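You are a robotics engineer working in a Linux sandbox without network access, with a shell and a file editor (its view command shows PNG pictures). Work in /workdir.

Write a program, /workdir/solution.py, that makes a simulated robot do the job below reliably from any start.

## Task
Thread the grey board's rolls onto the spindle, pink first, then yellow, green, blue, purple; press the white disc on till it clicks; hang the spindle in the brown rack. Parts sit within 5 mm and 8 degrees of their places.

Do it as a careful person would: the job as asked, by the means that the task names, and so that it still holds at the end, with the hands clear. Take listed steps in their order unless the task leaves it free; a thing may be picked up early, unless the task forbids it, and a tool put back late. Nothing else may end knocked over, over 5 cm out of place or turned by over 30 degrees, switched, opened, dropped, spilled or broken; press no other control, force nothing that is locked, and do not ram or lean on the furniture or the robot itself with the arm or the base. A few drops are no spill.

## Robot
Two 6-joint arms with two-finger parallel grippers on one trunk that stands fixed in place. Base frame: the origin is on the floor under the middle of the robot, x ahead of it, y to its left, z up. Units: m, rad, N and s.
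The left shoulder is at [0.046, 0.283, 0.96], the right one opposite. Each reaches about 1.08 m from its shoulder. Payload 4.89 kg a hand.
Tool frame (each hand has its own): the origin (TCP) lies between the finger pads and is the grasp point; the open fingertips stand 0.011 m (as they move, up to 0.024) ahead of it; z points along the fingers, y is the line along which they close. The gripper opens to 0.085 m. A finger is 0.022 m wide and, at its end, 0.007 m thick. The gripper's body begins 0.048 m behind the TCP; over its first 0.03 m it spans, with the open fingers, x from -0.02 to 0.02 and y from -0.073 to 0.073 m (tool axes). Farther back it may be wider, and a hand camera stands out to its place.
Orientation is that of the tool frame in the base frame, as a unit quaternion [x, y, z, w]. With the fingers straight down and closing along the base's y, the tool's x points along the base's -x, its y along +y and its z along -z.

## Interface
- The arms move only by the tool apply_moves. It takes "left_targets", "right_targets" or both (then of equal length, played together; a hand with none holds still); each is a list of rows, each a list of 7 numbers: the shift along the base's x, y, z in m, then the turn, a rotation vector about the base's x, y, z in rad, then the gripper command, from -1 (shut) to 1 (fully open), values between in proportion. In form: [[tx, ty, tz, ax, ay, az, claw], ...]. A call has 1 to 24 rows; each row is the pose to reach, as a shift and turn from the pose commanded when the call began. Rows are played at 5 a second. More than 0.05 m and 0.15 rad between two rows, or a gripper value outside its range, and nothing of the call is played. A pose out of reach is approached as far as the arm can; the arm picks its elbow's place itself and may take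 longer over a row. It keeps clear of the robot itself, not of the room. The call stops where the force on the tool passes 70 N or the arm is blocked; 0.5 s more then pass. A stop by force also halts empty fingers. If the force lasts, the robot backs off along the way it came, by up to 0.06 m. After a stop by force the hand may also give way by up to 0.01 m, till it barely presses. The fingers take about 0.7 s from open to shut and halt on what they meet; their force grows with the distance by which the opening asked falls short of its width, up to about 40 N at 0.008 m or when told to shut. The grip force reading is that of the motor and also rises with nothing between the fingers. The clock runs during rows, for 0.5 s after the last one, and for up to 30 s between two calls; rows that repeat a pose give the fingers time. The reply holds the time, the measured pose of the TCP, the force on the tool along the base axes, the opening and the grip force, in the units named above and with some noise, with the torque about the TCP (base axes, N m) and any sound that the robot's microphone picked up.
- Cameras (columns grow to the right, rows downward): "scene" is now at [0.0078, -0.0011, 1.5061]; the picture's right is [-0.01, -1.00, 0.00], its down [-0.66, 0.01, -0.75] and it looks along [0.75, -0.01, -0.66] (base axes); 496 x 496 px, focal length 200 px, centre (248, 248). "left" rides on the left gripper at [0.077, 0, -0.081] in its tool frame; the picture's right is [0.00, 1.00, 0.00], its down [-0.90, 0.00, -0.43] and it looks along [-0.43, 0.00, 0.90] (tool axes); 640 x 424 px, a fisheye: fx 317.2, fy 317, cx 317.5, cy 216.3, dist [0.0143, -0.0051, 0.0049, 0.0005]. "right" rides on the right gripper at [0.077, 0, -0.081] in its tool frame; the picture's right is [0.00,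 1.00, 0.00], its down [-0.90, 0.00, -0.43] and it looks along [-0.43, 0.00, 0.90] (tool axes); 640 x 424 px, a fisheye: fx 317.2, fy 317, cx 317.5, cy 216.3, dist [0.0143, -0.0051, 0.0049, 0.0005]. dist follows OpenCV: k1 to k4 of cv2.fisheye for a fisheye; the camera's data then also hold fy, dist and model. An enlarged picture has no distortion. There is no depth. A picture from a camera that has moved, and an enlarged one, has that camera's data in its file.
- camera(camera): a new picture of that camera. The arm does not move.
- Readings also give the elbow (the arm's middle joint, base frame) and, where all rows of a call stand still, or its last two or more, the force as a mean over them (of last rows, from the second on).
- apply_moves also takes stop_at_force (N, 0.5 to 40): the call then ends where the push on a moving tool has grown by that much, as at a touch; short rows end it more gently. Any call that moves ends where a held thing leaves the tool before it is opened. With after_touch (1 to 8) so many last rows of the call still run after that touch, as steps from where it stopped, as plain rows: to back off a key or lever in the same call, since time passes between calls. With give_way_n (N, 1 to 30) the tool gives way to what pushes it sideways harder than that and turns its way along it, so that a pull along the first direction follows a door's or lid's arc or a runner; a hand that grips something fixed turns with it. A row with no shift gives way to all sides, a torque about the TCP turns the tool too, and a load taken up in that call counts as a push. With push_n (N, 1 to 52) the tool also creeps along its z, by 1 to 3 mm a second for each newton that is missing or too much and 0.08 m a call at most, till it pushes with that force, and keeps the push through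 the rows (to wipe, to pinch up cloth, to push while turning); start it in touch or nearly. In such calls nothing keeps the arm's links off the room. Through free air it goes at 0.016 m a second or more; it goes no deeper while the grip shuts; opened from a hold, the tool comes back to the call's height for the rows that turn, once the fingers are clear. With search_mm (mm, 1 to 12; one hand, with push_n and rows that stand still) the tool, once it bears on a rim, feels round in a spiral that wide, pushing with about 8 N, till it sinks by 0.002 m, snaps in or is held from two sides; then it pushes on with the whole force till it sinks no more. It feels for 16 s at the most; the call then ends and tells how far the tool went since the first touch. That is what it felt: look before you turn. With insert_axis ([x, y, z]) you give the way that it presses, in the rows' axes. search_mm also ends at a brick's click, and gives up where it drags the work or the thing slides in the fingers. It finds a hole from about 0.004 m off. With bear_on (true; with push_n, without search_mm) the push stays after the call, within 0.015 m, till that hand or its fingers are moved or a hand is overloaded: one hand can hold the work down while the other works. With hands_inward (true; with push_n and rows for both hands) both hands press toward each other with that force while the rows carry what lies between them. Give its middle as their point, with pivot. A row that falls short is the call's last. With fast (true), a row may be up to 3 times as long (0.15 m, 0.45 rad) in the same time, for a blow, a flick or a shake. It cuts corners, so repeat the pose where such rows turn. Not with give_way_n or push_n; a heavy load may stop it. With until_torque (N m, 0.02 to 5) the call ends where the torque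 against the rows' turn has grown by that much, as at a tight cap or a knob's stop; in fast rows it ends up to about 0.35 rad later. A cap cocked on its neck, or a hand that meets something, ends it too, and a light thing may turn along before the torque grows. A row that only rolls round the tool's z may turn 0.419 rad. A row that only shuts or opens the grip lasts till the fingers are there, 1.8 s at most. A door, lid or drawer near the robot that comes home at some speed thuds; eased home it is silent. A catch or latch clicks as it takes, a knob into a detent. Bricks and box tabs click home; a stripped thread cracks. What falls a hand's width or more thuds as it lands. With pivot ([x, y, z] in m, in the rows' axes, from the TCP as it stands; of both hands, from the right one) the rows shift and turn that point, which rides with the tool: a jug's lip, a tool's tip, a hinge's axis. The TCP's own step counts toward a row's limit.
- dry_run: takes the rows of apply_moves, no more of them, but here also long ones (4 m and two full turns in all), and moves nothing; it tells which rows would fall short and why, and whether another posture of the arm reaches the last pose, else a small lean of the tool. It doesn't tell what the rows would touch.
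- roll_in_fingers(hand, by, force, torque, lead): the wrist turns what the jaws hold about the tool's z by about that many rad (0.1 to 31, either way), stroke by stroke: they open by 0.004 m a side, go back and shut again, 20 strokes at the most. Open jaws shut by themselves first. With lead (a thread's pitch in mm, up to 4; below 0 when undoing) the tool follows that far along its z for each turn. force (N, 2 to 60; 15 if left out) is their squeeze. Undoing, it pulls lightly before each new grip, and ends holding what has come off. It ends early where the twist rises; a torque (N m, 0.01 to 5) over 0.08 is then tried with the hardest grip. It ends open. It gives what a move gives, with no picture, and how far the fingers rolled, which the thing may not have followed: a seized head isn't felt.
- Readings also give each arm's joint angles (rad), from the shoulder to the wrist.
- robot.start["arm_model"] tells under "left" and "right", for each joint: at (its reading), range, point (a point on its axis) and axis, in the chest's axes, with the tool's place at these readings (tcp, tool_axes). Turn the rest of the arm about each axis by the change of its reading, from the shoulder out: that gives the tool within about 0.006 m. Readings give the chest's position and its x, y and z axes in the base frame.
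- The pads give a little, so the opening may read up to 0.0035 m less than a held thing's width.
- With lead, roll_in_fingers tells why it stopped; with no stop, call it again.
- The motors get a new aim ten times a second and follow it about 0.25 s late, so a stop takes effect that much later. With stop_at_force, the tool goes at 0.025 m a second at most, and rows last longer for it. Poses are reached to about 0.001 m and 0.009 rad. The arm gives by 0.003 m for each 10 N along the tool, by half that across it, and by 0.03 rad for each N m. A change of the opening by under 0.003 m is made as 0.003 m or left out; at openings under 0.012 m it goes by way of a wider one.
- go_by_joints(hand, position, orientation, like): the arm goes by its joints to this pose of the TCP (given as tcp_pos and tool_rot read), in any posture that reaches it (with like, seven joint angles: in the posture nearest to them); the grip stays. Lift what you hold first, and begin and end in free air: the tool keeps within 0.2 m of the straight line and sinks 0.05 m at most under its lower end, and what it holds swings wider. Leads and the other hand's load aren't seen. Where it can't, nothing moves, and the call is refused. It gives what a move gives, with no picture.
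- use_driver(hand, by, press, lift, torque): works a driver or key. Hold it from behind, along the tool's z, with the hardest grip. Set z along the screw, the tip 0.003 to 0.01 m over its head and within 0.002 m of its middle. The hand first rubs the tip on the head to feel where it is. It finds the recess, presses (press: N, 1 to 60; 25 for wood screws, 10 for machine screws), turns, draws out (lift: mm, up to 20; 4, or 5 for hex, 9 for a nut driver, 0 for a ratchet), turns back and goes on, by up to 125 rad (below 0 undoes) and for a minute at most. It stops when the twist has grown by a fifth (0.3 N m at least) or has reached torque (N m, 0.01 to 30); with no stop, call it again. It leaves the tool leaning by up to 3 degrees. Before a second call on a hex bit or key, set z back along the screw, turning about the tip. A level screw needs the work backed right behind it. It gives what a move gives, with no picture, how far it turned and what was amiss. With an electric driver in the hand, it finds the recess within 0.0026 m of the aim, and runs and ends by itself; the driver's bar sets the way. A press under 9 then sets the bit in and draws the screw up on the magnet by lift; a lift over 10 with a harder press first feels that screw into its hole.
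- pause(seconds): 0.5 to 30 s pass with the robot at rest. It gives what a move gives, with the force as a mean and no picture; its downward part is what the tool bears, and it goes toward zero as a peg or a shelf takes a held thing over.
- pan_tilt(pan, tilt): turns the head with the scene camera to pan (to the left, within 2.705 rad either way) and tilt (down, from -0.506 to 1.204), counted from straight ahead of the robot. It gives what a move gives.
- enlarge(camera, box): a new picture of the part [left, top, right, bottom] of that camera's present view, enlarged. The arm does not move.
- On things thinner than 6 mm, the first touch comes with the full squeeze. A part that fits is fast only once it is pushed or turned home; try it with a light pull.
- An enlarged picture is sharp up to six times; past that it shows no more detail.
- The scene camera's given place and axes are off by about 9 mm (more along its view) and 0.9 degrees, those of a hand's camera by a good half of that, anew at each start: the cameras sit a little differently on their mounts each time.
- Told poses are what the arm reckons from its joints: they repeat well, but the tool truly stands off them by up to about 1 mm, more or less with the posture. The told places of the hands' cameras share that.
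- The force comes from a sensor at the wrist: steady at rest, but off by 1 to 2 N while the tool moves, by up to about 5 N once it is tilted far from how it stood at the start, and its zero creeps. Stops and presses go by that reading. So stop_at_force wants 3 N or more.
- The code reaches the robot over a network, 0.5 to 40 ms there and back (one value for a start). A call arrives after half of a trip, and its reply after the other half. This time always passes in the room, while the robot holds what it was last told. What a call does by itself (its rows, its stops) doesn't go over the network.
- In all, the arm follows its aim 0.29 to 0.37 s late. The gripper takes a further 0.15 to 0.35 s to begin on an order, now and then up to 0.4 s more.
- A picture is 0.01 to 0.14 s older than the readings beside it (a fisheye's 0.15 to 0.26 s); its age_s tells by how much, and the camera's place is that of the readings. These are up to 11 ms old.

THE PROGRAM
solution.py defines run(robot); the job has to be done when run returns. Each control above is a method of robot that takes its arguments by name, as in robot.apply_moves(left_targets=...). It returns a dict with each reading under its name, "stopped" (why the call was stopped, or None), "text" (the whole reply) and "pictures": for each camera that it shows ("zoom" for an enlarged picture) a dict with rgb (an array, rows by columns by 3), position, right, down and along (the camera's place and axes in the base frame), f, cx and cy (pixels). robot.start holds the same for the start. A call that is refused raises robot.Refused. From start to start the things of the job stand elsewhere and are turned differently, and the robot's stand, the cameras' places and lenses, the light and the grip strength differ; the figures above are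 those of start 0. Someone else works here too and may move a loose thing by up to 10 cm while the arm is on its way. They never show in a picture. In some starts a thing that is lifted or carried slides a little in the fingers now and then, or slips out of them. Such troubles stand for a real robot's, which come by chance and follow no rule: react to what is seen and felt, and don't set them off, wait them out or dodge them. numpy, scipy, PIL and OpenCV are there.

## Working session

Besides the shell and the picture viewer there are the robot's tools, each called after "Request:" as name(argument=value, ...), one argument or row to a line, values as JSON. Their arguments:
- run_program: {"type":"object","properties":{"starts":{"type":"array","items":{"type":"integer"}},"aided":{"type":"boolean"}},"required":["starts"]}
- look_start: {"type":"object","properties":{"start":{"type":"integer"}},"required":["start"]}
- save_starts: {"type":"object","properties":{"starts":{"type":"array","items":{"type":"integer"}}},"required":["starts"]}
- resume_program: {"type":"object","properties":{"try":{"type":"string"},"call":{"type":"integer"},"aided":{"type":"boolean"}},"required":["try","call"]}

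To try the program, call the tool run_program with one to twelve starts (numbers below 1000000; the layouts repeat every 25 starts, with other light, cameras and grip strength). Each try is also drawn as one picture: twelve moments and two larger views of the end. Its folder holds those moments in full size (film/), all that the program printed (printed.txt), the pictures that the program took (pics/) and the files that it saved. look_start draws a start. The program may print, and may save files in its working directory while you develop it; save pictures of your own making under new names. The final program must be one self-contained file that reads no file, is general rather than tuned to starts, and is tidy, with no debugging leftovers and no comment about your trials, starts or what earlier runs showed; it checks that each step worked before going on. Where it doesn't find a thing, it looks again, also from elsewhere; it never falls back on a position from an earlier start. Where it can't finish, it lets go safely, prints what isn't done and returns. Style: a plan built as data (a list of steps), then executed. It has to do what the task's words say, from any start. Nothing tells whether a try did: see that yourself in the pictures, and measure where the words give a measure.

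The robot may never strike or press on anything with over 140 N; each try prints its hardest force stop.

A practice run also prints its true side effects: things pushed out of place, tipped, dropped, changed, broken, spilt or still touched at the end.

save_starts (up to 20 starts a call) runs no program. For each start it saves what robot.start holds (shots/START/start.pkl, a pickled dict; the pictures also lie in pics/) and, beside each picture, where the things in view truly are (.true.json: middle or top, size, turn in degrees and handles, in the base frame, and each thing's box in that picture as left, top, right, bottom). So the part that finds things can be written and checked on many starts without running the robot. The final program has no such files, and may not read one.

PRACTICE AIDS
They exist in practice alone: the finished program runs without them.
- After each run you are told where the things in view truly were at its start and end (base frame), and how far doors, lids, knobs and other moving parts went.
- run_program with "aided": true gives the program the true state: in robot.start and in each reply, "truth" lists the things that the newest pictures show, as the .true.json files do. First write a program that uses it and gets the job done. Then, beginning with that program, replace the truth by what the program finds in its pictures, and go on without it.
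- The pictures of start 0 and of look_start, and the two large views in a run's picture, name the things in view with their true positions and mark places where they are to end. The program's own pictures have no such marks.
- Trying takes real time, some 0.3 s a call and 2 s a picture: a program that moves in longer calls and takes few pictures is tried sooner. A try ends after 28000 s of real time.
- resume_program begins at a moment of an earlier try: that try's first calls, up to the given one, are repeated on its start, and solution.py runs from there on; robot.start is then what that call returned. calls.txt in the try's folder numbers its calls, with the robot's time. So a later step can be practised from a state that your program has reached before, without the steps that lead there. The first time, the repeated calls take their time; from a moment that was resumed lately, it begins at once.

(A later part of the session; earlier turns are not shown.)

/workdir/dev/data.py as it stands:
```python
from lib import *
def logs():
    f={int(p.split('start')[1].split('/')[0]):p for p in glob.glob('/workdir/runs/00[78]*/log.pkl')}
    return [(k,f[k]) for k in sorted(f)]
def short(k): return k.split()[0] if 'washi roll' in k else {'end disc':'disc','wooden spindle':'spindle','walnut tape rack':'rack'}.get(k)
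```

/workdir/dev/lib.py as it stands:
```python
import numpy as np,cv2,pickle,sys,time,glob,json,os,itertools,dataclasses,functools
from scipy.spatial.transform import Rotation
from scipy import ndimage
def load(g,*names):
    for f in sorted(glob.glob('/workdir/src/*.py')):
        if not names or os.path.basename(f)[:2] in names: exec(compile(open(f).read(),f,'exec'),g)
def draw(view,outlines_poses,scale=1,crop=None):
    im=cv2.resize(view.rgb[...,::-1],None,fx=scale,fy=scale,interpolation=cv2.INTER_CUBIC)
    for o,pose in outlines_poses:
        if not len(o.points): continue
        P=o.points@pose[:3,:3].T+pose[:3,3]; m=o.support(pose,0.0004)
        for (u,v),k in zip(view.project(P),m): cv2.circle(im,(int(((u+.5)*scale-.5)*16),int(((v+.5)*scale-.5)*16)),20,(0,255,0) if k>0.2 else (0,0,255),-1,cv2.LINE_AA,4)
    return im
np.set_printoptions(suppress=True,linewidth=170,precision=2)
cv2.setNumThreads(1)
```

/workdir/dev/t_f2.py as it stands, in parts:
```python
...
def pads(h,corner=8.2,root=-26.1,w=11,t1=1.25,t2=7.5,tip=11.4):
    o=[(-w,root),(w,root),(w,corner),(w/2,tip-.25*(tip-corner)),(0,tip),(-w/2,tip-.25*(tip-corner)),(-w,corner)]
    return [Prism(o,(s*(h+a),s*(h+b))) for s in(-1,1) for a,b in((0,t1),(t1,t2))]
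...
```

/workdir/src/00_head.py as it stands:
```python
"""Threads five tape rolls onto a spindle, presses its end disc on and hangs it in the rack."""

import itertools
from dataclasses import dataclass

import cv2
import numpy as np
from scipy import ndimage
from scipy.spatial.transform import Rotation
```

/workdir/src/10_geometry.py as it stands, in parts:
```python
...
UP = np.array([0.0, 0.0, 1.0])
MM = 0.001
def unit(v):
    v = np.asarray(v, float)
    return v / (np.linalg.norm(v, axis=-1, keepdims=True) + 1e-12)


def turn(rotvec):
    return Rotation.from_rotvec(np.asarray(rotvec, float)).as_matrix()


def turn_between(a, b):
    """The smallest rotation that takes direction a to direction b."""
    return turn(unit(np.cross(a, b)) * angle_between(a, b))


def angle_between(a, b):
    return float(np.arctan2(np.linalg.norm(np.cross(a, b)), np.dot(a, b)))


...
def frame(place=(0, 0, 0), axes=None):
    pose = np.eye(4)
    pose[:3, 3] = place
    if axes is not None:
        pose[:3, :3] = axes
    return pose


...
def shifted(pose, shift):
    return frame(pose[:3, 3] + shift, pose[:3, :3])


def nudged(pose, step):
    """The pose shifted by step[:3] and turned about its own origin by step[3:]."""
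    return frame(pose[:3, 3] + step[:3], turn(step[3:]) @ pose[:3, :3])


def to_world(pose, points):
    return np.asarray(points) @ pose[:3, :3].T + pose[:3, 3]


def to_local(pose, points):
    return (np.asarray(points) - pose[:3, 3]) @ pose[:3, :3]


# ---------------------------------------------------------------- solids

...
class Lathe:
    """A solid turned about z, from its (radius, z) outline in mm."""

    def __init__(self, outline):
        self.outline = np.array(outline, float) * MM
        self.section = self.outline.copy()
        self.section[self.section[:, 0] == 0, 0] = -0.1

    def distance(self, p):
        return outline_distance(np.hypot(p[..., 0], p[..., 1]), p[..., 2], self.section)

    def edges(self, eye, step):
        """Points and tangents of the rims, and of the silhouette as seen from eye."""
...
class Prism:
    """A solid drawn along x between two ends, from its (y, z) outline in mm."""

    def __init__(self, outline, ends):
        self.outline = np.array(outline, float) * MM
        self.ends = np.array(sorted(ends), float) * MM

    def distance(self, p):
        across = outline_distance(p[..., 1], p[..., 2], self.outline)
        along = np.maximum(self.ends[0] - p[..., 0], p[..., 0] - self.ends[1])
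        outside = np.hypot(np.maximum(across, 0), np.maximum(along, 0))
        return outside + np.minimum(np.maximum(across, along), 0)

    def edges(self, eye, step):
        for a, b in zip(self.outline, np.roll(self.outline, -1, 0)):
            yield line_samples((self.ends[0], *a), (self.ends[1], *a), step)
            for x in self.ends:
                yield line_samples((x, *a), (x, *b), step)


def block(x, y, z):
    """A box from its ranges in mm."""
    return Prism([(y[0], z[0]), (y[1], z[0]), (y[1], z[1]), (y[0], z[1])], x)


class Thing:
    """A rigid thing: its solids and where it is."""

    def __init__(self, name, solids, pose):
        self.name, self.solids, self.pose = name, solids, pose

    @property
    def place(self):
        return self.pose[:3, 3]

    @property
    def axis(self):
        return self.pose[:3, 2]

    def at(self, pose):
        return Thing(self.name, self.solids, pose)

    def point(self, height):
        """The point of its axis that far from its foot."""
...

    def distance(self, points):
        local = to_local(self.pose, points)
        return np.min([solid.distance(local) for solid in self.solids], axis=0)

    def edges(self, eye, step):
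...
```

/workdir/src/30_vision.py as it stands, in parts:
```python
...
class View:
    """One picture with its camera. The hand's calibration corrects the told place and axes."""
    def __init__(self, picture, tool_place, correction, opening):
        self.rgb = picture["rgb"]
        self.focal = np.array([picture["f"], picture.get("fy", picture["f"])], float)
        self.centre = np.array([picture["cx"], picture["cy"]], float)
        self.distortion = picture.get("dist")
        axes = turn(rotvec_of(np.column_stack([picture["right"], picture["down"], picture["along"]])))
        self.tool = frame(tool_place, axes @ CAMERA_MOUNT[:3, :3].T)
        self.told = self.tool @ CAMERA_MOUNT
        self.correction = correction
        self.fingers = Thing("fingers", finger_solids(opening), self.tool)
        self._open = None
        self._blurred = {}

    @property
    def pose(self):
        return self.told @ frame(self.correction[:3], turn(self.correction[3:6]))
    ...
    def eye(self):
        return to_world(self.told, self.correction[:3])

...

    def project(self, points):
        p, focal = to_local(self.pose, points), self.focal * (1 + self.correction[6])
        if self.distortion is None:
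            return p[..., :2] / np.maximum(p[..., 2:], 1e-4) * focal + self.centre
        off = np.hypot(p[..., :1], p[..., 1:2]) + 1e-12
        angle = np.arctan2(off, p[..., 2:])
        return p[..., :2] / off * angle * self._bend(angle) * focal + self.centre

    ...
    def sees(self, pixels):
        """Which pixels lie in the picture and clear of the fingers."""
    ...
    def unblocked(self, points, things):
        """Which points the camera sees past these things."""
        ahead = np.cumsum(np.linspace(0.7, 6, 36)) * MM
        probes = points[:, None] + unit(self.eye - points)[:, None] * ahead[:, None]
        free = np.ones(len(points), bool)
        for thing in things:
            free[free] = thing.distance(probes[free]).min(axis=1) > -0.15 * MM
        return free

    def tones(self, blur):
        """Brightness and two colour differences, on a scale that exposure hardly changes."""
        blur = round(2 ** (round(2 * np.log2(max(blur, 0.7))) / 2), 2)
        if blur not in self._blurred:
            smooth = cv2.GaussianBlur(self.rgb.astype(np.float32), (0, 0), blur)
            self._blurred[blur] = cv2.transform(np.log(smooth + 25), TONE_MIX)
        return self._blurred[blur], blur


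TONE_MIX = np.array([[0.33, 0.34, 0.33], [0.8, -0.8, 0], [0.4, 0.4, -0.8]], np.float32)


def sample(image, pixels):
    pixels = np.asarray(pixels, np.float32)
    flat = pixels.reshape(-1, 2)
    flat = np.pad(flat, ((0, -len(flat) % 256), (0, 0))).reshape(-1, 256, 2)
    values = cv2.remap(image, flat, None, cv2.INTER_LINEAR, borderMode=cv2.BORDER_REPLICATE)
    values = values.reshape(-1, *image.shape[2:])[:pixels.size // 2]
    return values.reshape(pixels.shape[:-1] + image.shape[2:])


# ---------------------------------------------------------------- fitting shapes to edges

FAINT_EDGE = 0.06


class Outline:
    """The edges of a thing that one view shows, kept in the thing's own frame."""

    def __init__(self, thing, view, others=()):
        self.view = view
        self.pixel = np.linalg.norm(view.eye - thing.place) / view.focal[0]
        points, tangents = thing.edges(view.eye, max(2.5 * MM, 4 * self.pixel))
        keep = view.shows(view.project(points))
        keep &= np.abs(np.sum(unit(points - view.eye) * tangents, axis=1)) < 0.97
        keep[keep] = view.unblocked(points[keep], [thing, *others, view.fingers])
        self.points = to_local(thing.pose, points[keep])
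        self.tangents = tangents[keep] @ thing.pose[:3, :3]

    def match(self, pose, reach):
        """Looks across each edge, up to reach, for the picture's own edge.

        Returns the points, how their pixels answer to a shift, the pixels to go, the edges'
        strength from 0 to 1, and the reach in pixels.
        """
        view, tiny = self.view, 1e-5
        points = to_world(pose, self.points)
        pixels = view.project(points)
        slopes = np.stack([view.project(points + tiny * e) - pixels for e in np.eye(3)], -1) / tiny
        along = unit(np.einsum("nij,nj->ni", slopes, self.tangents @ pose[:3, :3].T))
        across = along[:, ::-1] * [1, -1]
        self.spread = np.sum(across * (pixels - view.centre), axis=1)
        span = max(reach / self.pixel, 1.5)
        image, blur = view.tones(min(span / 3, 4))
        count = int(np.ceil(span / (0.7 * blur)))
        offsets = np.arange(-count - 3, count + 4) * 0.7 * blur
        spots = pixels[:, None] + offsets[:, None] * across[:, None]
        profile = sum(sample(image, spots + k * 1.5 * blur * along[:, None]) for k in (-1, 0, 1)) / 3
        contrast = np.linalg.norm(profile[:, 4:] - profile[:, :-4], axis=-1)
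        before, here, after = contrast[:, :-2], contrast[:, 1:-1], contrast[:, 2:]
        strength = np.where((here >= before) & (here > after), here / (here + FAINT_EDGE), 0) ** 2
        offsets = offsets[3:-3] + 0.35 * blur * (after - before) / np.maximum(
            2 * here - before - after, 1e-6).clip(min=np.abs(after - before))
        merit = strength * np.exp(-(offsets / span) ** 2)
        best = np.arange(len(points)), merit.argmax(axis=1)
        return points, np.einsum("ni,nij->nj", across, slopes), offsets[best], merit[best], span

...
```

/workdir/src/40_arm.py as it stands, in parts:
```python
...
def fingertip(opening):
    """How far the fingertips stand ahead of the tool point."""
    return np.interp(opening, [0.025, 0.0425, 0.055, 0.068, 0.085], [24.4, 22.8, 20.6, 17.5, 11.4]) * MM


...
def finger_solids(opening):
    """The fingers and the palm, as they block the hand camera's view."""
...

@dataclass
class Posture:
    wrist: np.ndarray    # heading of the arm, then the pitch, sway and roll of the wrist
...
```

View /tmp/a.png

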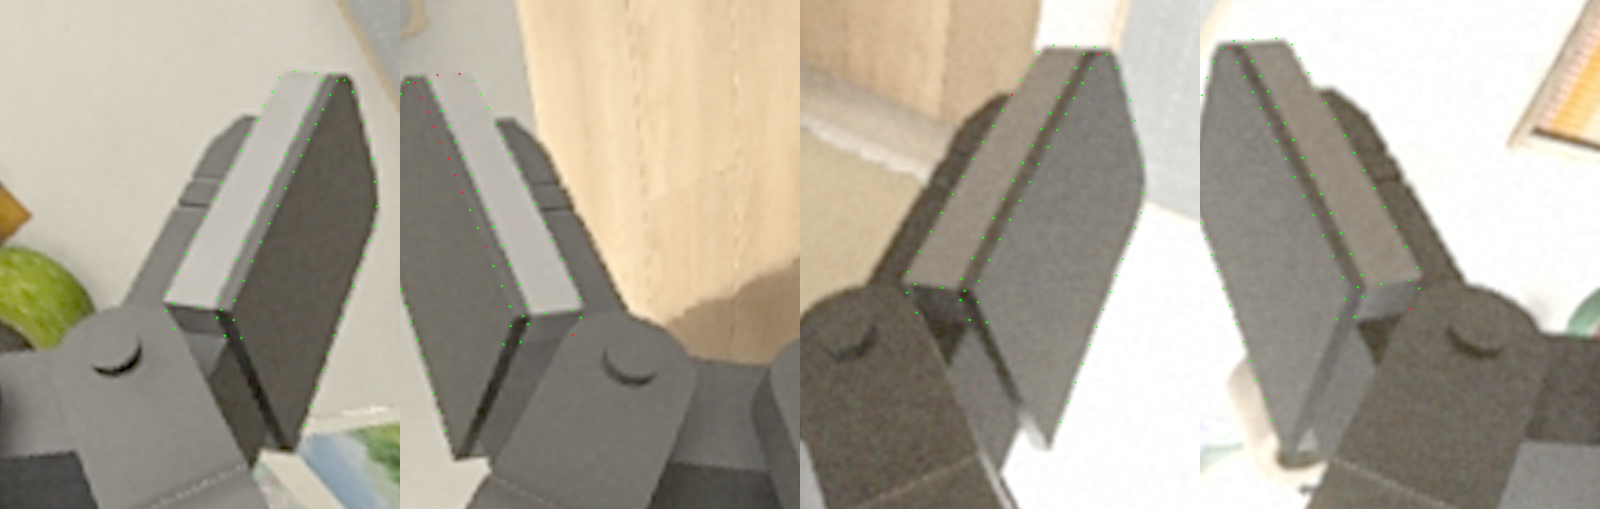

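```bash
cd /workdir
python3 - <<'E'
p='src/10_geometry.py'; s=open(p).read()
s=s.replace('''    def __init__(self, outline):
        self.outline = np.array(outline, float) * MM
        self.section = self.outline.copy()
        self.section[self.section[:, 0] == 0, 0] = -0.1
''','''    def __init__(self, outline, tint=None):
        self.outline, self.tint = np.array(outline, float) * MM, tint
        self.section = self.outline.copy()
        self.section[self.section[:, 0] == 0, 0] = -0.1
        (self.bore, low), (radius, high) = self.outline.min(axis=0), self.outline.max(axis=0)
        self.bounds = np.array([(-radius, -radius, low), (radius, radius, high)])
''')
s=s.replace('''    def __init__(self, outline, ends):
        self.outline = np.array(outline, float) * MM
        self.ends = np.array(sorted(ends), float) * MM
''','''    def __init__(self, outline, ends, tint=None):
        self.outline, self.tint, self.bore = np.array(outline, float) * MM, tint, 0
        self.ends = np.array(sorted(ends), float) * MM
        self.bounds = np.column_stack([self.ends, [self.outline.min(axis=0), self.outline.max(axis=0)]])
''')
s=s.replace('''def block(x, y, z):''','''def block(x, y, z, tint=None):''').replace("(y[0], z[1])], x)","(y[0], z[1])], x, tint)")
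s=s.replace('''        self.name, self.solids, self.pose = name, solids, pose
''','''        self.name, self.solids, self.pose = name, solids, pose
        corners = np.vstack([solid.bounds for solid in solids])
        self.bounds = np.array([corners.min(axis=0), corners.max(axis=0)])
''')
s=s.replace('''    def at(self, pose):''','''    @property
    def middle(self):
        return to_world(self.pose, self.bounds.mean(axis=0))

    def at(self, pose):''')
s=s.replace('''    def distance(self, points):
        local = to_local(self.pose, points)
        return np.min([solid.distance(local) for solid in self.solids], axis=0)
''','''    def distance(self, points, within=np.inf):
        """Signed distance from its surface; beyond within it is only a lower bound."""
        local = to_local(self.pose, points)
        gaps = np.linalg.norm(local - np.clip(local, *self.bounds), axis=-1)
        near = gaps <= within
        if near.any():
            gaps[near] = np.min([solid.distance(local[near]) for solid in self.solids], axis=0)
        return gaps
''')
open(p,'w').write(s)
E
cat > src/20_shapes.py <<'E'
# ---------------------------------------------------------------- the things of the job (mm)

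COLOURS = ("pink", "yellow", "green", "blue", "purple")

TINTS = {  # hue and its spread in degrees, then the ranges of saturation and of value beside the mat's 0.4
    "pink": (354, 13, (0.24, 0.6), (0.25, 9)),
    "yellow": (44, 7, (0.62, 9), (0.25, 9)),
    "green": (112, 24, (0.28, 9), (0.12, 9)),
    "blue": (216, 14, (0.28, 9), (0.15, 9)),
    "purple": (284, 22, (0.24, 9), (0.15, 9)),
    "beech": (33, 6, (0.36, 0.66), (0.24, 9)),
    "walnut": (25, 7, (0.28, 0.75), (0.06, 0.48)),
    "ivory": (0, 999, (-9, 0.27), (0.52, 9)),
    "grey": (0, 999, (-9, 0.2), (0.21, 0.55)),
}

ROLL_WIDTH, ROLL_RADIUS, BARREL_RADIUS, DISC_RADIUS = 15 * MM, 21.5 * MM, 13.5 * MM, 20 * MM
PIN_LENGTH, FLANGE_TOP, DISC_SEAT, SPINDLE_LENGTH = 11.8 * MM, 16 * MM, 94 * MM, 115 * MM
DISC_WIDTH, SOCKET_HEIGHT, HANG_HEIGHT, BOARD_THICKNESS = 9 * MM, 14 * MM, 46 * MM, 8.7 * MM


def roll_shape(colour, lift=0):
    return Lathe([(14.9, lift), (21.5, lift), (21.5, lift + 15), (16.55, lift + 15), (14.9, lift + 15)], colour)


def disc_shape(lift=0):
    return Lathe([(5.25, lift), (20, lift), (20, lift + 7.9), (19.1, lift + 9), (5.25, lift + 9)], "ivory")


HALF_UPRIGHT = [(30, 12.3), (26, 41), (17.8, 65), (9, 65), (5.7, 58.6), (5.7, 41)]
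UPRIGHT = HALF_UPRIGHT + [(-y, z) for y, z in reversed(HALF_UPRIGHT)]
SHAPES = {
    **{colour: [roll_shape(colour)] for colour in COLOURS},
    "disc": [disc_shape()],
    "socket": [Lathe([(5.5, 0), (26, 0), (26, 13), (25, 14), (5.5, 14)], "grey")],
    "spindle": [Lathe([(0, 0), (4, 0), (5, 1), (5, 11.8), (19.5, 11.8), (19.5, 16), (13.5, 16), (13.5, 92),
                       (11.4, 94), (5, 94), (5, 113.8), (3.9, 115), (0, 115)], "beech")],
    "rack": [block((-62.5, 62.5), (-36, 36), (0, 12.3), "walnut"),
             Prism(UPRIGHT, (47, 56.5), "walnut"), Prism(UPRIGHT, (-47, -56.5), "walnut")],
    "board": [block((-117.5, 117.5), (-290, 290), (-8.7, -1.3)), block((-113.5, 113.5), (-286, 286), (-1.3, 0))],
}


E
python3 - <<'E'
p='/workdir/src/30_vision.py'; s=open(p).read()
s=s.replace('''        self.correction = correction
        self.fingers = Thing("fingers", finger_solids(opening), self.tool)
        self._open = None
        self._blurred = {}
''','''        self.correction = correction
        self.fingers = Thing("fingers", finger_solids(opening), self.tool)
        self.pads = Thing("pads", pad_solids(opening), self.tool @ frame(axes=turn(UP * np.pi / 2)))
        self.mat_colour = np.median(self.rgb.reshape(-1, 3), axis=0)
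        self._open = None
        self._blurred = {}
''')
s=s.replace('''    def project(self, points):
        p, focal''','''    def project(self, points):
        p, focal''')
s=s.replace("thing.distance(probes[free]).min","thing.distance(probes[free], 0).min")
s=s.replace('''        return self._blurred[blur], blur

''','''        return self._blurred[blur], blur

    def balance(self, board):
        """Takes the board's grey mat as the measure of light and colour."""
        pixels = self.project(to_world(board.pose, grid_points((-0.1, -0.27, 0), (0.1, 0.27, 0), 6 * MM)))
        pixels = pixels[self.sees(pixels)]
        if len(pixels) > 150:
            self.mat_colour = np.median(sample(self.rgb, pixels), axis=0)

    def likeness(self, tint):
        """For each pixel, from 0 to 1, how well it has that tint."""
        balanced = cv2.GaussianBlur(self.rgb, (0, 0), 0.7) * (0.4 / (self.mat_colour + 1))
        hue, saturation, value = cv2.split(cv2.cvtColor(balanced.astype(np.float32), cv2.COLOR_RGB2HSV))
        wanted, spread, *ranges = TINTS[tint]
        likeness = np.exp(-(((hue - wanted + 180) % 360 - 180) / spread) ** 4 / 2)
        for level, (low, high) in zip((saturation, value), ranges):
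            likeness *= np.clip(0.5 + np.minimum(level - low, high - level) / 0.1, 0, 1)
        return likeness

''')
s=s.replace('''    def __init__(self, thing, view, others=()):
        self.view = view
        self.pixel = np.linalg.norm(view.eye - thing.place) / view.focal[0]''','''    def __init__(self, thing, view, others=()):
        self.view = view
        others = [] if thing is view.pads else [*others, view.fingers]
        self.pixel = np.linalg.norm(view.eye - thing.middle) / view.focal[0]''')
s=s.replace("[thing, *others, view.fingers])","[thing, *others])")
a=s.index("    def match(self, pose, reach)")
s=s[:a]+'''    def trace(self, pose):
        """The edge points, their pixels, the direction across the edge, and how far a shift moves it."""
        tiny = 1e-5
        points = to_world(pose, self.points)
        pixels = self.view.project(points)
        slopes = np.stack([self.view.project(points + tiny * e) - pixels for e in np.eye(3)], -1) / tiny
        across = unit(np.einsum("nij,nj->ni", slopes, self.tangents @ pose[:3, :3].T))[:, ::-1] * [1, -1]
        return points, pixels, across, np.einsum("ni,nij->nj", across, slopes)

    def votes(self, pose, shifts, blur):
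        """For each shift of the thing, how much of its outline then lies on an edge."""
        points, _, across, _ = self.trace(pose)
        image, blur = self.view.tones(blur / self.pixel)
        pixels = self.view.project(points + shifts[:, None])
        contrast = np.linalg.norm(sample(image, pixels + blur * across) - sample(image, pixels - blur * across), axis=-1)
        return np.sum(contrast / (contrast + 2 * FAINT_EDGE), axis=1)

    def match(self, pose, reach):
        """Looks across each edge, up to reach, for the picture's own edge."""
        points, pixels, across, answer = self.trace(pose)
        span = max(reach / self.pixel, 1.5)
        image, blur = self.view.tones(min(span / 3, 4))
        count = int(np.ceil(span / (0.7 * blur)))
        offsets = np.arange(-count - 3, count + 4) * 0.7 * blur
        spots = pixels[:, None] + offsets[:, None] * across[:, None]
        along = across[:, None, ::-1] * [1, -1]
        profile = sum(sample(image, spots + k * 1.5 * blur * along) for k in (-1, 0, 1)) / 3
        contrast = np.linalg.norm(profile[:, 4:] - profile[:, :-4], axis=-1)
        before, here, after = contrast[:, :-2], contrast[:, 1:-1], contrast[:, 2:]
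        strength = np.where((here >= before) & (here > after), here / (here + FAINT_EDGE), 0) ** 2
        offsets = offsets[3:-3] + 0.35 * blur * (after - before) / np.maximum(
            2 * here - before - after, 1e-6).clip(min=np.abs(after - before))
        merit = strength * np.exp(-(offsets / span) ** 2)
        best = np.arange(len(points)), merit.argmax(axis=1)
        zoom = np.sum(across * (pixels - self.view.centre), axis=1)
        return Match(points, answer, zoom, offsets[best], merit[best], span)


@dataclass
class Match:
    points: np.ndarray
    answer: np.ndarray   # pixels across the edge for each metre that the point shifts
    zoom: np.ndarray     # the same for a change of the focal length by its own size
    miss: np.ndarray     # pixels to the picture's edge
    merit: np.ndarray    # 0 where there is no edge, 1 on a strong one
    span: float          # the reach in pixels

    def pose_rows(self, origin):
        return np.hstack([self.answer, np.cross(self.points - origin, self.answer)])

    def equations(self, rows):
        weighted = rows.T * self.merit / self.span ** 2
        return weighted @ rows, weighted @ self.miss


def outlines_of(thing, views, others=()):
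    outlines = (Outline(thing, view, others) for view in views)
    return [outline for outline in outlines if len(outline.points) >= 12]


def support(thing, outlines, reach=0.5 * MM):
    """The share of a thing's outline that lies on edges."""
    merits = [outline.match(thing.pose, reach).merit for outline in outlines]
    return float(np.concatenate(merits).mean()) if merits else 0.0


def refine(thing, outlines, slack, reaches):
    """Moves a thing onto the edges in its views; slack is how far each of its six ways may give."""
    pose, gone = thing.pose.copy(), np.zeros(6)
    prior = 1 / np.square(slack)
    for reach in reaches:
        normal, pull = np.diag(prior), -prior * gone
        for outline in outlines:
            match = outline.match(pose, reach * MM)
            more_normal, more_pull = match.equations(match.pose_rows(pose[:3, 3]))
            normal, pull = normal + more_normal, pull + more_pull
        step = np.linalg.solve(normal, pull)
        gone += step
        pose = nudged(pose, step)
    return thing.at(pose)


'''
open(p,'w').write(s)
p='/workdir/src/10_geometry.py'; s=open(p).read()
s=s.replace('''# ---------------------------------------------------------------- solids''','''def grid_points(low, high, step):
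    return np.stack(np.meshgrid(*(np.arange(a, b + step / 2, step) for a, b in zip(low, high)), indexing="ij"), -1)


# ---------------------------------------------------------------- solids''')
open(p,'w').write(s)
p='/workdir/src/40_arm.py'; s=open(p).read()
s=s.replace('''@dataclass
class Posture''','''def pad_solids(opening):
    """The pads' own outline (rubber, then its backing), with x along the line of closing."""
    half, tip = opening / 2 / MM, fingertip(opening) / MM
    side = [(10.75, tip - 37.5), (10.75, tip - 3.2), (5.4, tip - 0.4), (0, tip + 0.5)]
    outline = side + [(-y, z) for y, z in side[2::-1]]
    return [Prism(outline, (way * (half + a), way * (half + b)))
            for way in (-1, 1) for a, b in ((0, 1.6), (1.6, 6.8))]


@dataclass
class Posture''')
open(p,'w').write(s)
E
cat > src/35_find.py <<'E'
# ---------------------------------------------------------------- calibrating the hand cameras

FREE = np.array([10 * MM] * 3 + [0.3] * 3)
LEVEL = np.array([10 * MM] * 3 + [1e-4, 1e-4, 0.3])
CAMERA_SLACK = np.array([4 * MM, 4 * MM, 7 * MM, 0.006, 0.006, 0.006, 0.003])


def calibrate_on_pads(views):
    """Finds the shift of one hand's camera that puts its own finger pads where they show."""
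    for spread, step, blur in ((12 * MM, 1.5 * MM, 0.8 * MM), (1.5 * MM, 0.5 * MM, 0.3 * MM)):
        shifts = grid_points([-spread] * 3, [spread] * 3, step).reshape(-1, 3) * [1, 1, 1.8]
        votes = sum(Outline(view.pads, view).votes(view.pads.pose, -shifts @ view.told[:3, :3].T, blur)
                    for view in views)
        views[0].correction[:3] += shifts[votes.argmax()]


def calibrate(views, things, reaches):
    """Fits the things' poses and the cameras' corrections to all the views at once."""
    cameras = list({id(view.correction): view.correction for view in views}.values())
    poses = 6 * len(things)
    slack = np.concatenate([LEVEL if thing.axis[2] > 0.99999 else FREE for thing in things]
                           + [CAMERA_SLACK] * len(cameras))
    outlines = [(i, outline) for i, thing in enumerate(things)
                for outline in outlines_of(thing, views, things[:i] + things[i + 1:])]
    outlines += [(None, outline) for view in views for outline in outlines_of(view.pads, [view])]
    for reach in reaches:
        normal = np.diag(1 / slack ** 2)
        pull = -normal @ np.concatenate([np.zeros(poses), *cameras])
        for i, outline in outlines:
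            view = outline.view
            match = outline.match(view.pads.pose, 0.6 * MM) if i is None else outline.match(things[i].pose, reach * MM)
            rows = np.zeros((len(match.points), len(slack)))
            if i is not None:
                rows[:, 6 * i:6 * i + 6] = match.pose_rows(things[i].place)
            first = poses + 7 * [camera is view.correction for camera in cameras].index(True)
            rows[:, first:first + 6] = -match.pose_rows(view.eye) @ np.kron(np.eye(2), view.told[:3, :3])
            rows[:, first + 6] = match.zoom
            more_normal, more_pull = match.equations(rows)
            normal, pull = normal + more_normal, pull + more_pull
        step = np.linalg.solve(normal, pull)
        for thing, part in zip(things, step[:poses].reshape(-1, 6)):
            thing.pose = nudged(thing.pose, part)
        for correction, part in zip(cameras, step[poses:].reshape(-1, 7)):
            correction += part


# ---------------------------------------------------------------- finding things

DESK_HEIGHT = 0.75     # where the search for the board starts; the fit measures it


def gathered(views, images, points):
    """The mean, over the views that see each point, of their images there."""
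    total, count = np.zeros(points.shape[:-1], np.float32), np.full(points.shape[:-1], 0.3, np.float32)
    for view, image in zip(views, images):
        pixels = view.project(points)
        seen = view.sees(pixels)
        total += seen * sample(image, pixels)
        count += seen
    return total / count


def find_board(views):
    """The grey oblong, darker than the desk and bluer than the floor."""
    step, height = 4 * MM, DESK_HEIGHT + BOARD_THICKNESS
    grid = grid_points((0.35, -0.8, height), (1.35, 0.8, height), step)[:, :, 0]
    paleness = [view.tones(1)[0] @ np.float32([1, 0, 2.5]) for view in views]
    plan = gathered(views, [np.clip(image - np.median(image), -0.5, 0.5) for image in paleness], grid)
    offsets = grid_points((-0.34, -0.34, 0), (0.34, 0.34, 0), step)[:, :, 0]
    best, board = 0.2, None
    for yaw in np.radians(np.arange(-90, 90, 3)):
        x, y, _ = (offsets @ turn(UP * yaw)).transpose(2, 0, 1)
        sides = [(way * x - 0.114, np.abs(y) < 0.27) for way in (-1, 1)]
        sides += [(way * y - 0.286, np.abs(x) < 0.1) for way in (-1, 1)]
        kernels = [np.sign(beyond) * (np.abs(beyond) < 0.03) * beside for beyond, beside in sides]
        steps = [cv2.filter2D(plan, -1, np.float32(2 * kernel / np.abs(kernel).sum())) for kernel in kernels]
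        response = np.min(steps, axis=0) + np.mean(steps, axis=0)
        peak = np.unravel_index(response.argmax(), response.shape)
        if response[peak] > best:
            best, board = response[peak], Thing("board", SHAPES["board"], frame(grid[peak], turn(UP * yaw)))
    return board


def stencils(thing, random):
    """For each tint of a thing: points about its middle, weighted + in its body and - beside it."""
    spots = random.uniform(thing.bounds[0] - 7 * MM, thing.bounds[1] + 7 * MM, (40000, 3))
    found = {}
    for tint in dict.fromkeys(solid.tint for solid in thing.solids):
        solids = [solid for solid in thing.solids if solid.tint == tint]
        gap = np.min([solid.distance(spots) for solid in solids], axis=0)
        radius, (low, high) = np.hypot(spots[:, 0], spots[:, 1]), solids[0].bounds[:, 2]
        groups = [spots[gap < 0], spots[(gap > 2 * MM) & (gap < 7 * MM) & (radius > solids[0].bore)],
                  spots[(radius < solids[0].bore - 1.5 * MM) & (spots[:, 2] > (low + high) / 2) & (spots[:, 2] < high)]]
        groups = [group[:160] for group in groups if len(group)]
        shares = [1] + [-1 / (len(groups) - 1)] * (len(groups) - 1)
        weights = np.concatenate([np.full(len(group), share / len(group)) for group, share in zip(groups, shares)])
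        found[tint] = np.vstack(groups) - thing.bounds.mean(axis=0), weights
    return found


def rests(thing):
    """The ways in which a thing may rest: its axes, and the height of its middle."""
    low, high = thing.bounds
    upright = np.eye(3), (high[2] - low[2]) / 2
    if thing.name in ("socket", "rack"):
        return [upright]
    return [upright, (turn((np.pi / 2, 0, 0)), 0.85 * high[0])]


def seeds(views, images, patterns, grid, count):
    """The places in a level grid where a thing's tints look most like it."""
    step, response = grid[1, 0, 0] - grid[0, 0, 0], 0
    for tint, (points, weights) in patterns.items():
        spun = np.vstack([points @ turn(UP * angle) for angle in np.arange(0, 6.28, 0.2)])
        bins = (np.arange(-30, 32) - 0.5) * step
        kernel = np.histogram2d(spun[:, 0], spun[:, 1], bins, weights=np.resize(weights, len(spun)))[0]
        response += cv2.filter2D(gathered(views, images[tint], grid), -1, np.float32(kernel))
    peaks = (response == ndimage.maximum_filter(response, round(0.05 / step))) & (response > 0)
    return grid[peaks][np.argsort(-response[peaks])[:count]]


def match_tints(thing, views, images, patterns, seed, random):
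    """For each way of resting near a seed, the pose at which the thing's tints match best."""
    step, size = 2.5 * MM, np.ptp(thing.bounds, axis=0).max()
    low = seed - (0.8 * size + 0.01, 0.8 * size + 0.01, 0.02)
    voxels = grid_points(low, seed + (0.8 * size + 0.01, 0.8 * size + 0.01, size + 0.01), step)
    volumes = {tint: gathered(views, images[tint], voxels) for tint in patterns}
    for axes, height in rests(thing):
        scatter = np.array([0.25 * size, 0.25 * size, 4 * MM, 0.15, 0.15, 3])
        places, turns = seed + [[0, 0, height - 3 * MM]], Rotation.from_matrix([axes])
        for count in (1500,) + (300,) * 9:
            noise, parents = random.normal(size=(count, 6)) * scatter, random.integers(len(places), size=count)
            places = places[parents] + noise[:, :3]
            turns = Rotation.from_rotvec(noise[:, 3:] * [1, 1, 0]) * Rotation.from_rotvec(noise[:, 3:] * UP) * turns[parents]
            scores = 0
            for tint, (points, weights) in patterns.items():
                spots = (points @ turns.as_matrix().transpose(0, 2, 1) + places[:, None] - low) / step
                scores += ndimage.map_coordinates(volumes[tint], spots.transpose(2, 0, 1), order=1) @ weights
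            keep = np.argsort(-scores)[:12]
            places, turns, score = places[keep], turns[keep], scores[keep[0]] / len(patterns)
            scatter = 0.75 * np.minimum(scatter, [0.07 * size, 0.07 * size, 1, 1, 1, 0.25])
        yield score, frame(places[0], turns[0].as_matrix()) @ frame(-thing.bounds.mean(axis=0))


def fit_edges(thing, views, others, slack=FREE):
    """The thing moved onto its edges, and their support."""
    for reaches in ((3, 2.5, 2, 2, 1.5), (1.5, 1, 1, 0.7, 0.5, 0.5)):
        outlines = outlines_of(thing, views, others)
        thing = refine(thing, outlines, slack, reaches)
    return thing, support(thing, outlines)


def search(thing, views, board, others, margin):
    """Looks for a thing on the board and up to margin beyond it; None if it isn't there."""
    random = np.random.default_rng(0)
    patterns = stencils(thing, random)
    images = {tint: [view.likeness(tint) for view in views] for tint in patterns}
    reach = np.abs(board.pose[:3, :3]) @ (board.bounds[1] + (margin, margin, 0))
    lift = min(np.ptp(thing.bounds[:, 2]), 14 * MM)
    grid = grid_points(board.place - reach + lift * UP, board.place + reach + lift * UP, 2.5 * MM)[:, :, 0]
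    matches = [match for seed in seeds(views, images, patterns, grid, 4)
               for match in match_tints(thing, views, images, patterns, seed - lift * UP, random)]
    matches.sort(key=lambda match: -match[0])
    fits = []
    for score, pose in matches[:4]:
        if score > 0.5 * matches[0][0]:
            flipped = pose @ frame(2 * thing.bounds.mean(axis=0), turn((np.pi, 0, 0)))
            for start in (pose, flipped) if abs(pose[2, 2]) < 0.6 else (pose,):
                fits.append((score, *fit_edges(thing.at(start), views, others)))
    fits.sort(key=lambda fit: -fit[2] * fit[0] ** 0.5)
    return fits


E
cd dev && cat > t_find.py <<'E'
from data import *; load(globals(),'00','10','20','30','35','40')
from multiprocessing import Pool
def one(a):
    k,f=a; L,T=pickle.load(open(f,'rb')); t0=time.time(); T={short(n):t for n,t in T.items() if short(n)}
    C={'left':np.zeros(7),'right':np.zeros(7)}
    V=[View(l['pic'],l['pos'],C[l['hand']],l['w']) for l in L if l['tag']=='survey']
    for h in C: calibrate_on_pads([v for v in V if v.correction is C[h]])
    c0={h:c.copy() for h,c in C.items()}
    b=find_board(V); calibrate(V,[b],[8,8,6,6,4,4,3,3,2,2,1.5,1,1]); t1=time.time(); z1=b.place[2]
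    for v in V: v.balance(b)
    found=[]; res={}
    for n in(*COLOURS,'rack','spindle','disc','socket'):
        fits=search(Thing(n,SHAPES[n],np.eye(4)),V,b,found,0.15 if n=='spindle' else 0.06)
        found.append(fits[0][1]); far=[x for x in fits if np.linalg.norm(x[1].middle-fits[0][1].middle)>.008 or x[1].axis@fits[0][1].axis<.8]
        res[n]=[fits[0][0],fits[0][2],far[0][0] if far else 0,far[0][2] if far else 0]
    t2=time.time(); calibrate(V,[b]+found,[2,1.5,1.5,1,1,1,1])
    for t in found:
        tr=T.get(t.name)
        e=(t.middle-tr['centre'])*1000 if tr else to_local(b.pose,t.place)*1000*np.sign(b.pose[0,0])-[20.5,75.3,0]
        res[t.name]+=[*e,np.degrees(angle_between(t.axis,UP))-(tr['tilt'] if tr else 0)]
    pickle.dump((C,[(t.name,t.pose) for t in [b]+found]),open(f[:-7]+'gt.pkl','wb'))
    return k,res,[z1*1000,b.place[2]*1000,t1-t0,t2-t1],{h:(C[h]-c0[h])*1000 for h in C}
if __name__=='__main__':
    with Pool(2) as p: R=p.map(one,[a for a in logs() if len(sys.argv)<2 or str(a[0]) in sys.argv[1:]])
    print('z1 z2 t t',np.array([r[2] for r in R]).mean(0),np.array([r[2] for r in R]).std(0))
    A=np.array([c for r in R for c in r[3].values()]); print('cam-pads',A.mean(0),A.std(0),np.abs(A).max(0))
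    for n in R[0][1]:
        A=np.array([r[1][n] for r in R]); bad=(np.abs(A[:,4:7]).max(1)>2.5)|(np.abs(A[:,7])>5); G=A[~bad]
        print(n,'tint',G[:,0].min().round(2),np.median(G[:,0]).round(2),'edge',G[:,1].min().round(2),np.median(G[:,1]).round(2),'rival',G[:,2:4].max(0),'err',G[:,4:].mean(0).round(1),G[:,4:].std(0).round(1))
        for r,a in zip(np.array([r[0] for r in R])[bad],A[bad]): print('    BAD',r,a)
E
export OMP_NUM_THREADS=1 OPENBLAS_NUM_THREADS=1; time python3 t_find.py
```

```text
z1 z2 t t [758.39 758.34   3.23  17.32] [0.29 0.28 0.15 0.45]
cam-pads [-0.14 -0.07  0.1  -0.59  1.68  0.36 -1.  ] [0.63 0.55 0.44 5.46 5.11 5.37 1.85] [ 1.46  1.72  1.3  15.36 11.45 13.75  5.36]
pink tint 0.44 0.59 edge 0.44 0.49 rival [0.53 0.39] err [ 0.3 -0.2  0.4  2.3] [0.5 0.6 0.8 1. ]
    BAD 11 [  0.44   0.46   0.5    0.4   -0.26  -0.3   -0.18 176.43]
    BAD 12 [ 0.57  0.45  0.48  0.34 -0.67 -0.38  0.32  5.  ]
    BAD 13 [  0.55   0.54   0.61   0.51  -0.15  -0.56   1.06 179.31]
    BAD 17 [  0.55   0.5    0.61   0.45  -0.6   -1.37   0.64 176.82]
    BAD 21 [  0.54   0.43   0.61   0.41   0.39  -0.53   1.08 179.06]
yellow tint 0.18 0.42 edge 0.28 0.49 rival [0.51 0.46] err [-0.1  0.1 -0.2  2.3] [0.4 0.6 0.6 1.1]
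    BAD 1 [ 0.43  0.49  0.35  0.35 -1.33 -0.13 -0.43  7.53]
    BAD 4 [ 0.46  0.41  0.    0.    0.22  0.27  4.56 10.94]
    BAD 6 [  0.46   0.55   0.5    0.46   0.07   0.47   0.49 178.17]
    BAD 14 [ 0.28  0.48  0.24  0.31  0.51 -2.12 -0.38  5.15]
    BAD 16 [ 0.24  0.4   0.22  0.32  0.65 -1.03  7.6  17.22]
    BAD 17 [ 0.47  0.37  0.37  0.32 -1.02 -0.34  0.98 -7.01]
    BAD 18 [ 0.44  0.42  0.42  0.34 -0.18 -2.32  5.9  17.81]
    BAD 21 [ 0.42  0.4   0.38  0.34  0.24 -0.92  6.76 15.25]
green tint 0.43 0.53 edge 0.42 0.5 rival [0.49 0.43] err [-0.1 -0.1  0.6  1.9] [0.5 0.5 0.6 0.8]
    BAD 9 [0.49 0.43 0.4  0.37 1.29 2.2  1.09 9.03]
    BAD 12 [  0.48   0.48   0.5    0.47  -0.33  -0.79   0.27 178.54]
blue tint 0.41 0.56 edge 0.36 0.54 rival [0.51 0.45] err [0.1 0.  0.3 1.1] [0.6 0.8 0.8 1.2]
    BAD 5 [ 0.57  0.48  0.43  0.4  -0.54 -0.86  3.49 10.11]
    BAD 9 [ 0.5   0.44  0.39  0.36 -1.46 -2.03  5.85 19.67]
    BAD 12 [ 0.54  0.45  0.47  0.44  0.13 -1.66  5.77 13.97]
    BAD 15 [ 0.43  0.48  0.34  0.23 -1.71  1.95  1.91  6.31]
    BAD 16 [ 0.51  0.43  0.45  0.41  0.03 -1.1   8.62 17.23]
    BAD 17 [  0.43   0.42   0.49   0.38   1.89  -2.94  -3.77 151.76]
    BAD 19 [ 0.44  0.45  0.41  0.45 -0.34 -0.46  7.85 16.66]
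    BAD 20 [ 0.53  0.39  0.48  0.4   0.01 -1.09  0.42 19.97]
purple tint 0.46 0.54 edge 0.4 0.47 rival [0.49 0.4 ] err [ 0.1 -0.2  0.3  2.4] [0.3 0.5 0.7 1.2]
    BAD 20 [0.53 0.47 0.43 0.36 0.07 0.   0.44 5.29]Traceback (most recent call last):
  File "/workdir/dev/t_find.py", line 29, in <module>
    print(n,'tint',G[:,0].min().round(2),np.median(G[:,0]).round(2),'edge',G[:,1].min().round(2),np.median(G[:,1]).round(2),'rival',G[:,2:4].max(0),'err',G[:,4:].mean(0).round(1),G[:,4:].std(0).round(1))
                   ~~~~~~~~~~^^
    return umr_minimum(a, axis, None, out, keepdims, initial, where)
ValueError: zero-size array to reduction operation minimum which has no identity

real	4m17.322s
user	8m23.797s
sys	0m5.119s
```

```bash
cd /workdir && python3 - <<'E'
p='src/35_find.py'; s=open(p).read()
a=s.index("def fit_edges")
s=s[:a]+'''def ground_height(board, points):
    """The height of the board or of the desk under the points."""
    beyond = (np.abs(to_local(board.pose, points)[..., :2]) - board.bounds[1, :2]).max(axis=-1)
    return board.place[2] - np.interp(beyond, [-4 * MM, 0, 0.1 * MM], [0, 1.3 * MM, BOARD_THICKNESS])


def settled(thing, board):
    """A flat-footed thing as it would rest there: level, or leaning over the board's edge."""
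    heading = unit(np.cross(np.cross(UP, thing.pose[:3, 0]), UP))
    level = thing.at(frame(thing.middle, np.column_stack([heading, np.cross(UP, heading), UP])))
    foot = grid_points(thing.bounds[0] * [1, 1, 0], thing.bounds[1] * [1, 1, 0], 0.5 * MM).reshape(-1, 3)
    foot = to_world(level.pose, foot)
    offsets = foot[level.distance(foot + 0.5 * MM * UP) < 0] - level.place if thing.name == "spindle" else foot - level.place
    if isinstance(thing.solids[0], Lathe):
        offsets = offsets[np.linalg.norm(offsets, axis=1) < thing.bounds[1, 0]]
    heights = ground_height(board, level.place + offsets)
    if np.ptp(heights) < 2 * MM:
        slope, height = np.zeros(2), heights.max()
    else:
        hull = ConvexHull(np.column_stack([offsets[:, :2], heights]), qhull_options="QJ").equations
        hull = hull[hull[:, 2] > 0.5]
        facet = hull[np.argmin(-hull[:, 3] / hull[:, 2])]
        slope, height = -facet[:2] / facet[2], -facet[3] / facet[2]
    normal = unit([-slope[0], -slope[1], 1])
    back = -thing.bounds[1, 2] / 2 * normal[:2]
    place = [*(level.place[:2] + back), height + slope @ back]
    return thing.at(frame(place, turn_between(UP, normal) @ level.pose[:3, :3]))


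def guesses(thing, board):
    """The poses from which to fit a thing whose tints matched, each with its slack."""
    if abs(thing.axis[2]) < 0.6:
        flipped = thing.pose @ frame(2 * thing.bounds.mean(axis=0), turn((np.pi, 0, 0)))
        return [(thing, FREE), (thing.at(flipped), FREE)]
    found = []
    for shift in [(0, 0, 0), (5 * MM, 5 * MM, 0), (-5 * MM, -5 * MM, 0)]:
        resting = settled(thing.at(shifted(thing.pose, shift)), board)
        if all(angle_between(resting.axis, other.axis) > 0.08 for other, _ in found):
            found.append((resting, RESTING))
    return found + [(thing, FREE)]


def fit_edges(thing, views, others, slack=FREE):
    """The thing moved onto its edges, and their support."""
    for reaches, slack in (((4, 3, 2.5, 2, 2), slack), ((1.5, 1, 1, 0.7, 0.5, 0.5), FREE)):
        outlines = outlines_of(thing, views, others)
        thing = refine(thing, outlines, slack, reaches)
    return thing, support(thing, outlines)


def search(thing, views, board, others, margin):
    """Looks for a thing on the board and up to margin beyond it; None if it isn't there."""
    random = np.random.default_rng(0)
    patterns = stencils(thing, random)
    images = {tint: [view.likeness(tint) for view in views] for tint in patterns}
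    reach = np.abs(board.pose[:3, :3]) @ (board.bounds[1] + (margin, margin, 0))
    lift = min(np.ptp(thing.bounds[:, 2]), 14 * MM)
    grid = grid_points(board.place - reach + lift * UP, board.place + reach + lift * UP, 2.5 * MM)[:, :, 0]
    matches = [match for seed in seeds(views, images, patterns, grid, 4)
               for match in match_tints(thing, views, images, patterns, seed - lift * UP, random)]
    matches.sort(key=lambda match: -match[0])
    fits = [(score, *fit_edges(guess, views, others, slack))
            for score, pose in matches[:3] if score > 0.6 * matches[0][0]
            for guess, slack in guesses(thing.at(pose), board)]
    fits.sort(key=lambda fit: -fit[2] * fit[0] ** 0.25)
    return fits


'''
s=s.replace('''CAMERA_SLACK =''','''RESTING = np.array([10 * MM, 10 * MM, 0.1 * MM, 0.003, 0.003, 0.3])
CAMERA_SLACK =''')
s=s.replace("    peaks = (response == ndimage.maximum_filter(response, round(0.05 / step))) & (response > 0)","    peaks = (response == ndimage.maximum_filter(response, round(0.05 / step))) & (response > 0.4 * response.max())")
open(p,'w').write(s)
p='src/00_head.py'; s=open(p).read()
s=s.replace("from scipy.spatial.transform","from scipy.spatial import ConvexHull\nfrom scipy.spatial.transform"); open(p,'w').write(s)
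p='src/20_shapes.py'; s=open(p).read()
s=s.replace("return Lathe([(14.9, lift), (21.5, lift), (21.5, lift + 15), (16.55, lift + 15), (14.9, lift + 15)], colour)","face = (14.9, 16.55, 21.5)\n    return Lathe([(r, lift) for r in face] + [(r, lift + 15) for r in reversed(face)], colour)"); open(p,'w').write(s)
p='dev/t_find.py'; s=open(p).read()
s=s.replace("        found.append(fits[0][1]); far=[x for x in fits if np.linalg.norm(x[1].middle-fits[0][1].middle)>.008 or x[1].axis@fits[0][1].axis<.8]","        found.append(fits[0][1]); far=[x for x in fits if np.linalg.norm(x[1].middle-fits[0][1].middle)>.02]")
s=s.replace("np.degrees(angle_between(t.axis,UP))-","np.degrees(np.arccos(abs(t.axis[2])))-").replace("G=A[~bad]","G=A[~bad] if (~bad).any() else A").replace("A[bad]): print","A[bad][:8]): print")
open(p,'w').write(s)
E
cd dev; export OMP_NUM_THREADS=1 OPENBLAS_NUM_THREADS=1; time python3 t_find.py
```

```text
z1 z2 t t [758.39 758.37   3.19  13.12] [0.29 0.29 0.12 0.49]
cam-pads [-0.13 -0.07  0.11 -0.59  1.65  0.4  -1.15] [0.62 0.55 0.44 5.47 5.09 5.33 1.86] [ 1.46  1.72  1.28 15.33 11.37 13.75  4.84]
pink tint 0.44 0.59 edge 0.41 0.5 rival [0. 0.] err [ 0.2 -0.3  0.4  2.4] [0.5 0.6 0.8 1. ]
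    BAD 12 [ 0.57  0.45  0.    0.   -0.65 -0.4   0.42  5.12]
yellow tint 0.18 0.44 edge 0.28 0.49 rival [0. 0.] err [-0.   0.  -0.2  2.5] [0.5 0.6 0.6 1.1]
    BAD 1 [ 0.43  0.49  0.    0.   -1.19 -0.19 -0.61  7.97]
    BAD 14 [ 0.28  0.48  0.    0.    0.23 -1.58 -0.    5.25]
green tint 0.43 0.52 edge 0.42 0.51 rival [0. 0.] err [-0.1 -0.1  0.5  1.7] [0.5 0.5 0.6 0.9]
blue tint 0.44 0.56 edge 0.49 0.56 rival [0.46 0.37] err [ 0.  -0.1  0.2  1.1] [0.6 0.7 0.6 0.8]
    BAD 6 [ 0.44  0.38  0.    0.    1.42  2.59  0.33 -1.64]
    BAD 15 [ 0.43  0.48  0.    0.   -1.75  1.97  1.95  6.32]
purple tint 0.46 0.54 edge 0.43 0.47 rival [0. 0.] err [ 0.1 -0.2  0.3  2.5] [0.3 0.5 0.6 1.3]
rack tint 0.34 0.34 edge 0.36 0.36 rival [0. 0.] err [ 0.1 -0.9  0.5  0.9] [0. 0. 0. 0.]
    BAD 0 [ 0.42  0.23  0.29  0.07  4.75 -6.09 -3.59  2.32]
    BAD 1 [ 0.27  0.23  0.34  0.2   4.01  4.05 -0.56  0.88]
    BAD 3 [ 0.38  0.26  0.32  0.09  2.79 -4.42 -1.21  1.27]
    BAD 4 [0.36 0.22 0.36 0.19 1.2  9.24 1.72 0.2 ]
    BAD 5 [  0.41   0.21   0.41   0.16   7.88   8.54 -20.12   1.99]
    BAD 6 [  0.38   0.12   0.27   0.11  27.31  15.07 -20.42   3.02]
    BAD 7 [  0.45   0.18   0.29   0.16  20.   -10.72 -15.29  -1.18]
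    BAD 8 [  0.42   0.2    0.     0.     8.29  -6.36 -17.47   1.84]
spindle tint 0.37 0.48 edge 0.35 0.45 rival [0.47 0.26] err [ 0.  -0.3  0.4  0.2] [0.4 0.4 0.4 0.1]
    BAD 0 [  0.47   0.51   0.35   0.13  -0.23   0.03   0.23 -10.59]
    BAD 3 [ 0.39  0.24  0.42  0.17  4.92 10.16  0.42 -7.88]
    BAD 10 [ 0.41  0.36  0.    0.   -1.61 -6.74 -8.35  1.94]
    BAD 14 [  0.46   0.37   0.42   0.21   1.43  -0.48  -1.13 -10.36]
    BAD 16 [  0.41   0.44   0.     0.    -0.1   -0.55   0.06 -10.13]
    BAD 20 [  0.52   0.43   0.     0.     0.37   0.08  -0.26 -10.31]
    BAD 24 [  0.38   0.15   0.38   0.15   3.76   3.46 -47.15  53.51]
disc tint 0.42 0.62 edge 0.39 0.53 rival [0.49 0.33] err [-0.  -0.5  0.7  1.7] [0.6 0.5 0.5 0.8]
    BAD 0 [   0.43    0.21    0.41    0.18   74.61 -219.7    -6.91  -18.09]
    BAD 19 [  0.43   0.27   0.42   0.24 286.93 -42.14  -5.12   1.01]
    BAD 23 [  0.46   0.23   0.44   0.18  50.62 554.08  -8.94  49.78]
socket tint 0.44 0.48 edge 0.36 0.42 rival [0.52 0.27] err [-0.3 -0.6  0.3  1.7] [0.2 0.7 0.5 0.9]
    BAD 0 [  0.46   0.11   0.36   0.11 -55.82 175.99   2.15   2.81]
    BAD 6 [   0.38    0.22    0.43    0.12 -137.51 -336.89   -2.54   24.07]
    BAD 16 [   0.42    0.2     0.4     0.16  -43.42 -283.62    2.32   50.49]
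real	3m27.354s
user	6m43.401s
sys	0m4.505s
```

```bash
cd /workdir/dev && cat > t_see.py <<'E'
from data import *; load(globals(),'00','10','20','30','35','40'); from mos import mos
F=dict(logs()); ims=[]
for a in sys.argv[1:]:
    k,n=a.split(':'); f=F[int(k)]; L,T=pickle.load(open(f,'rb')); C,th=pickle.load(open(f[:-7]+'gt.pkl','rb')); th=dict(th)
    T={short(m):t for m,t in T.items()}; b=Thing('board',SHAPES['board'],th['board'])
    c=np.array(T[n]['centre']) if n!='socket' else b.place+[.0205,.0753,.01]
    V=[View(l['pic'],l['pos'],C[l['hand']],l['w']) for l in L if l['tag']=='survey']; row=[];row2=[]
    for v in V:
        v.balance(b); u=v.project(c); w=28 if n in('disc','socket')+COLOURS else 70
        im=cv2.getRectSubPix(v.rgb[...,::-1].copy(),(2*w,2*w),tuple(map(float,u))); lk=cv2.getRectSubPix((v.likeness(SHAPES[n][0].tint)*255).astype(np.uint8),(2*w,2*w),tuple(map(float,u)))
        ims+=[im,cv2.cvtColor(lk,cv2.COLOR_GRAY2BGR)]
mos(ims,'/tmp/a.png',16,118)
E
python3 t_see.py 0:disc 19:disc 23:disc 0:socket 6:socket 16:socket 24:spindle 10:spindle 3:spindle 6:rack
```

```text
(no output)
```

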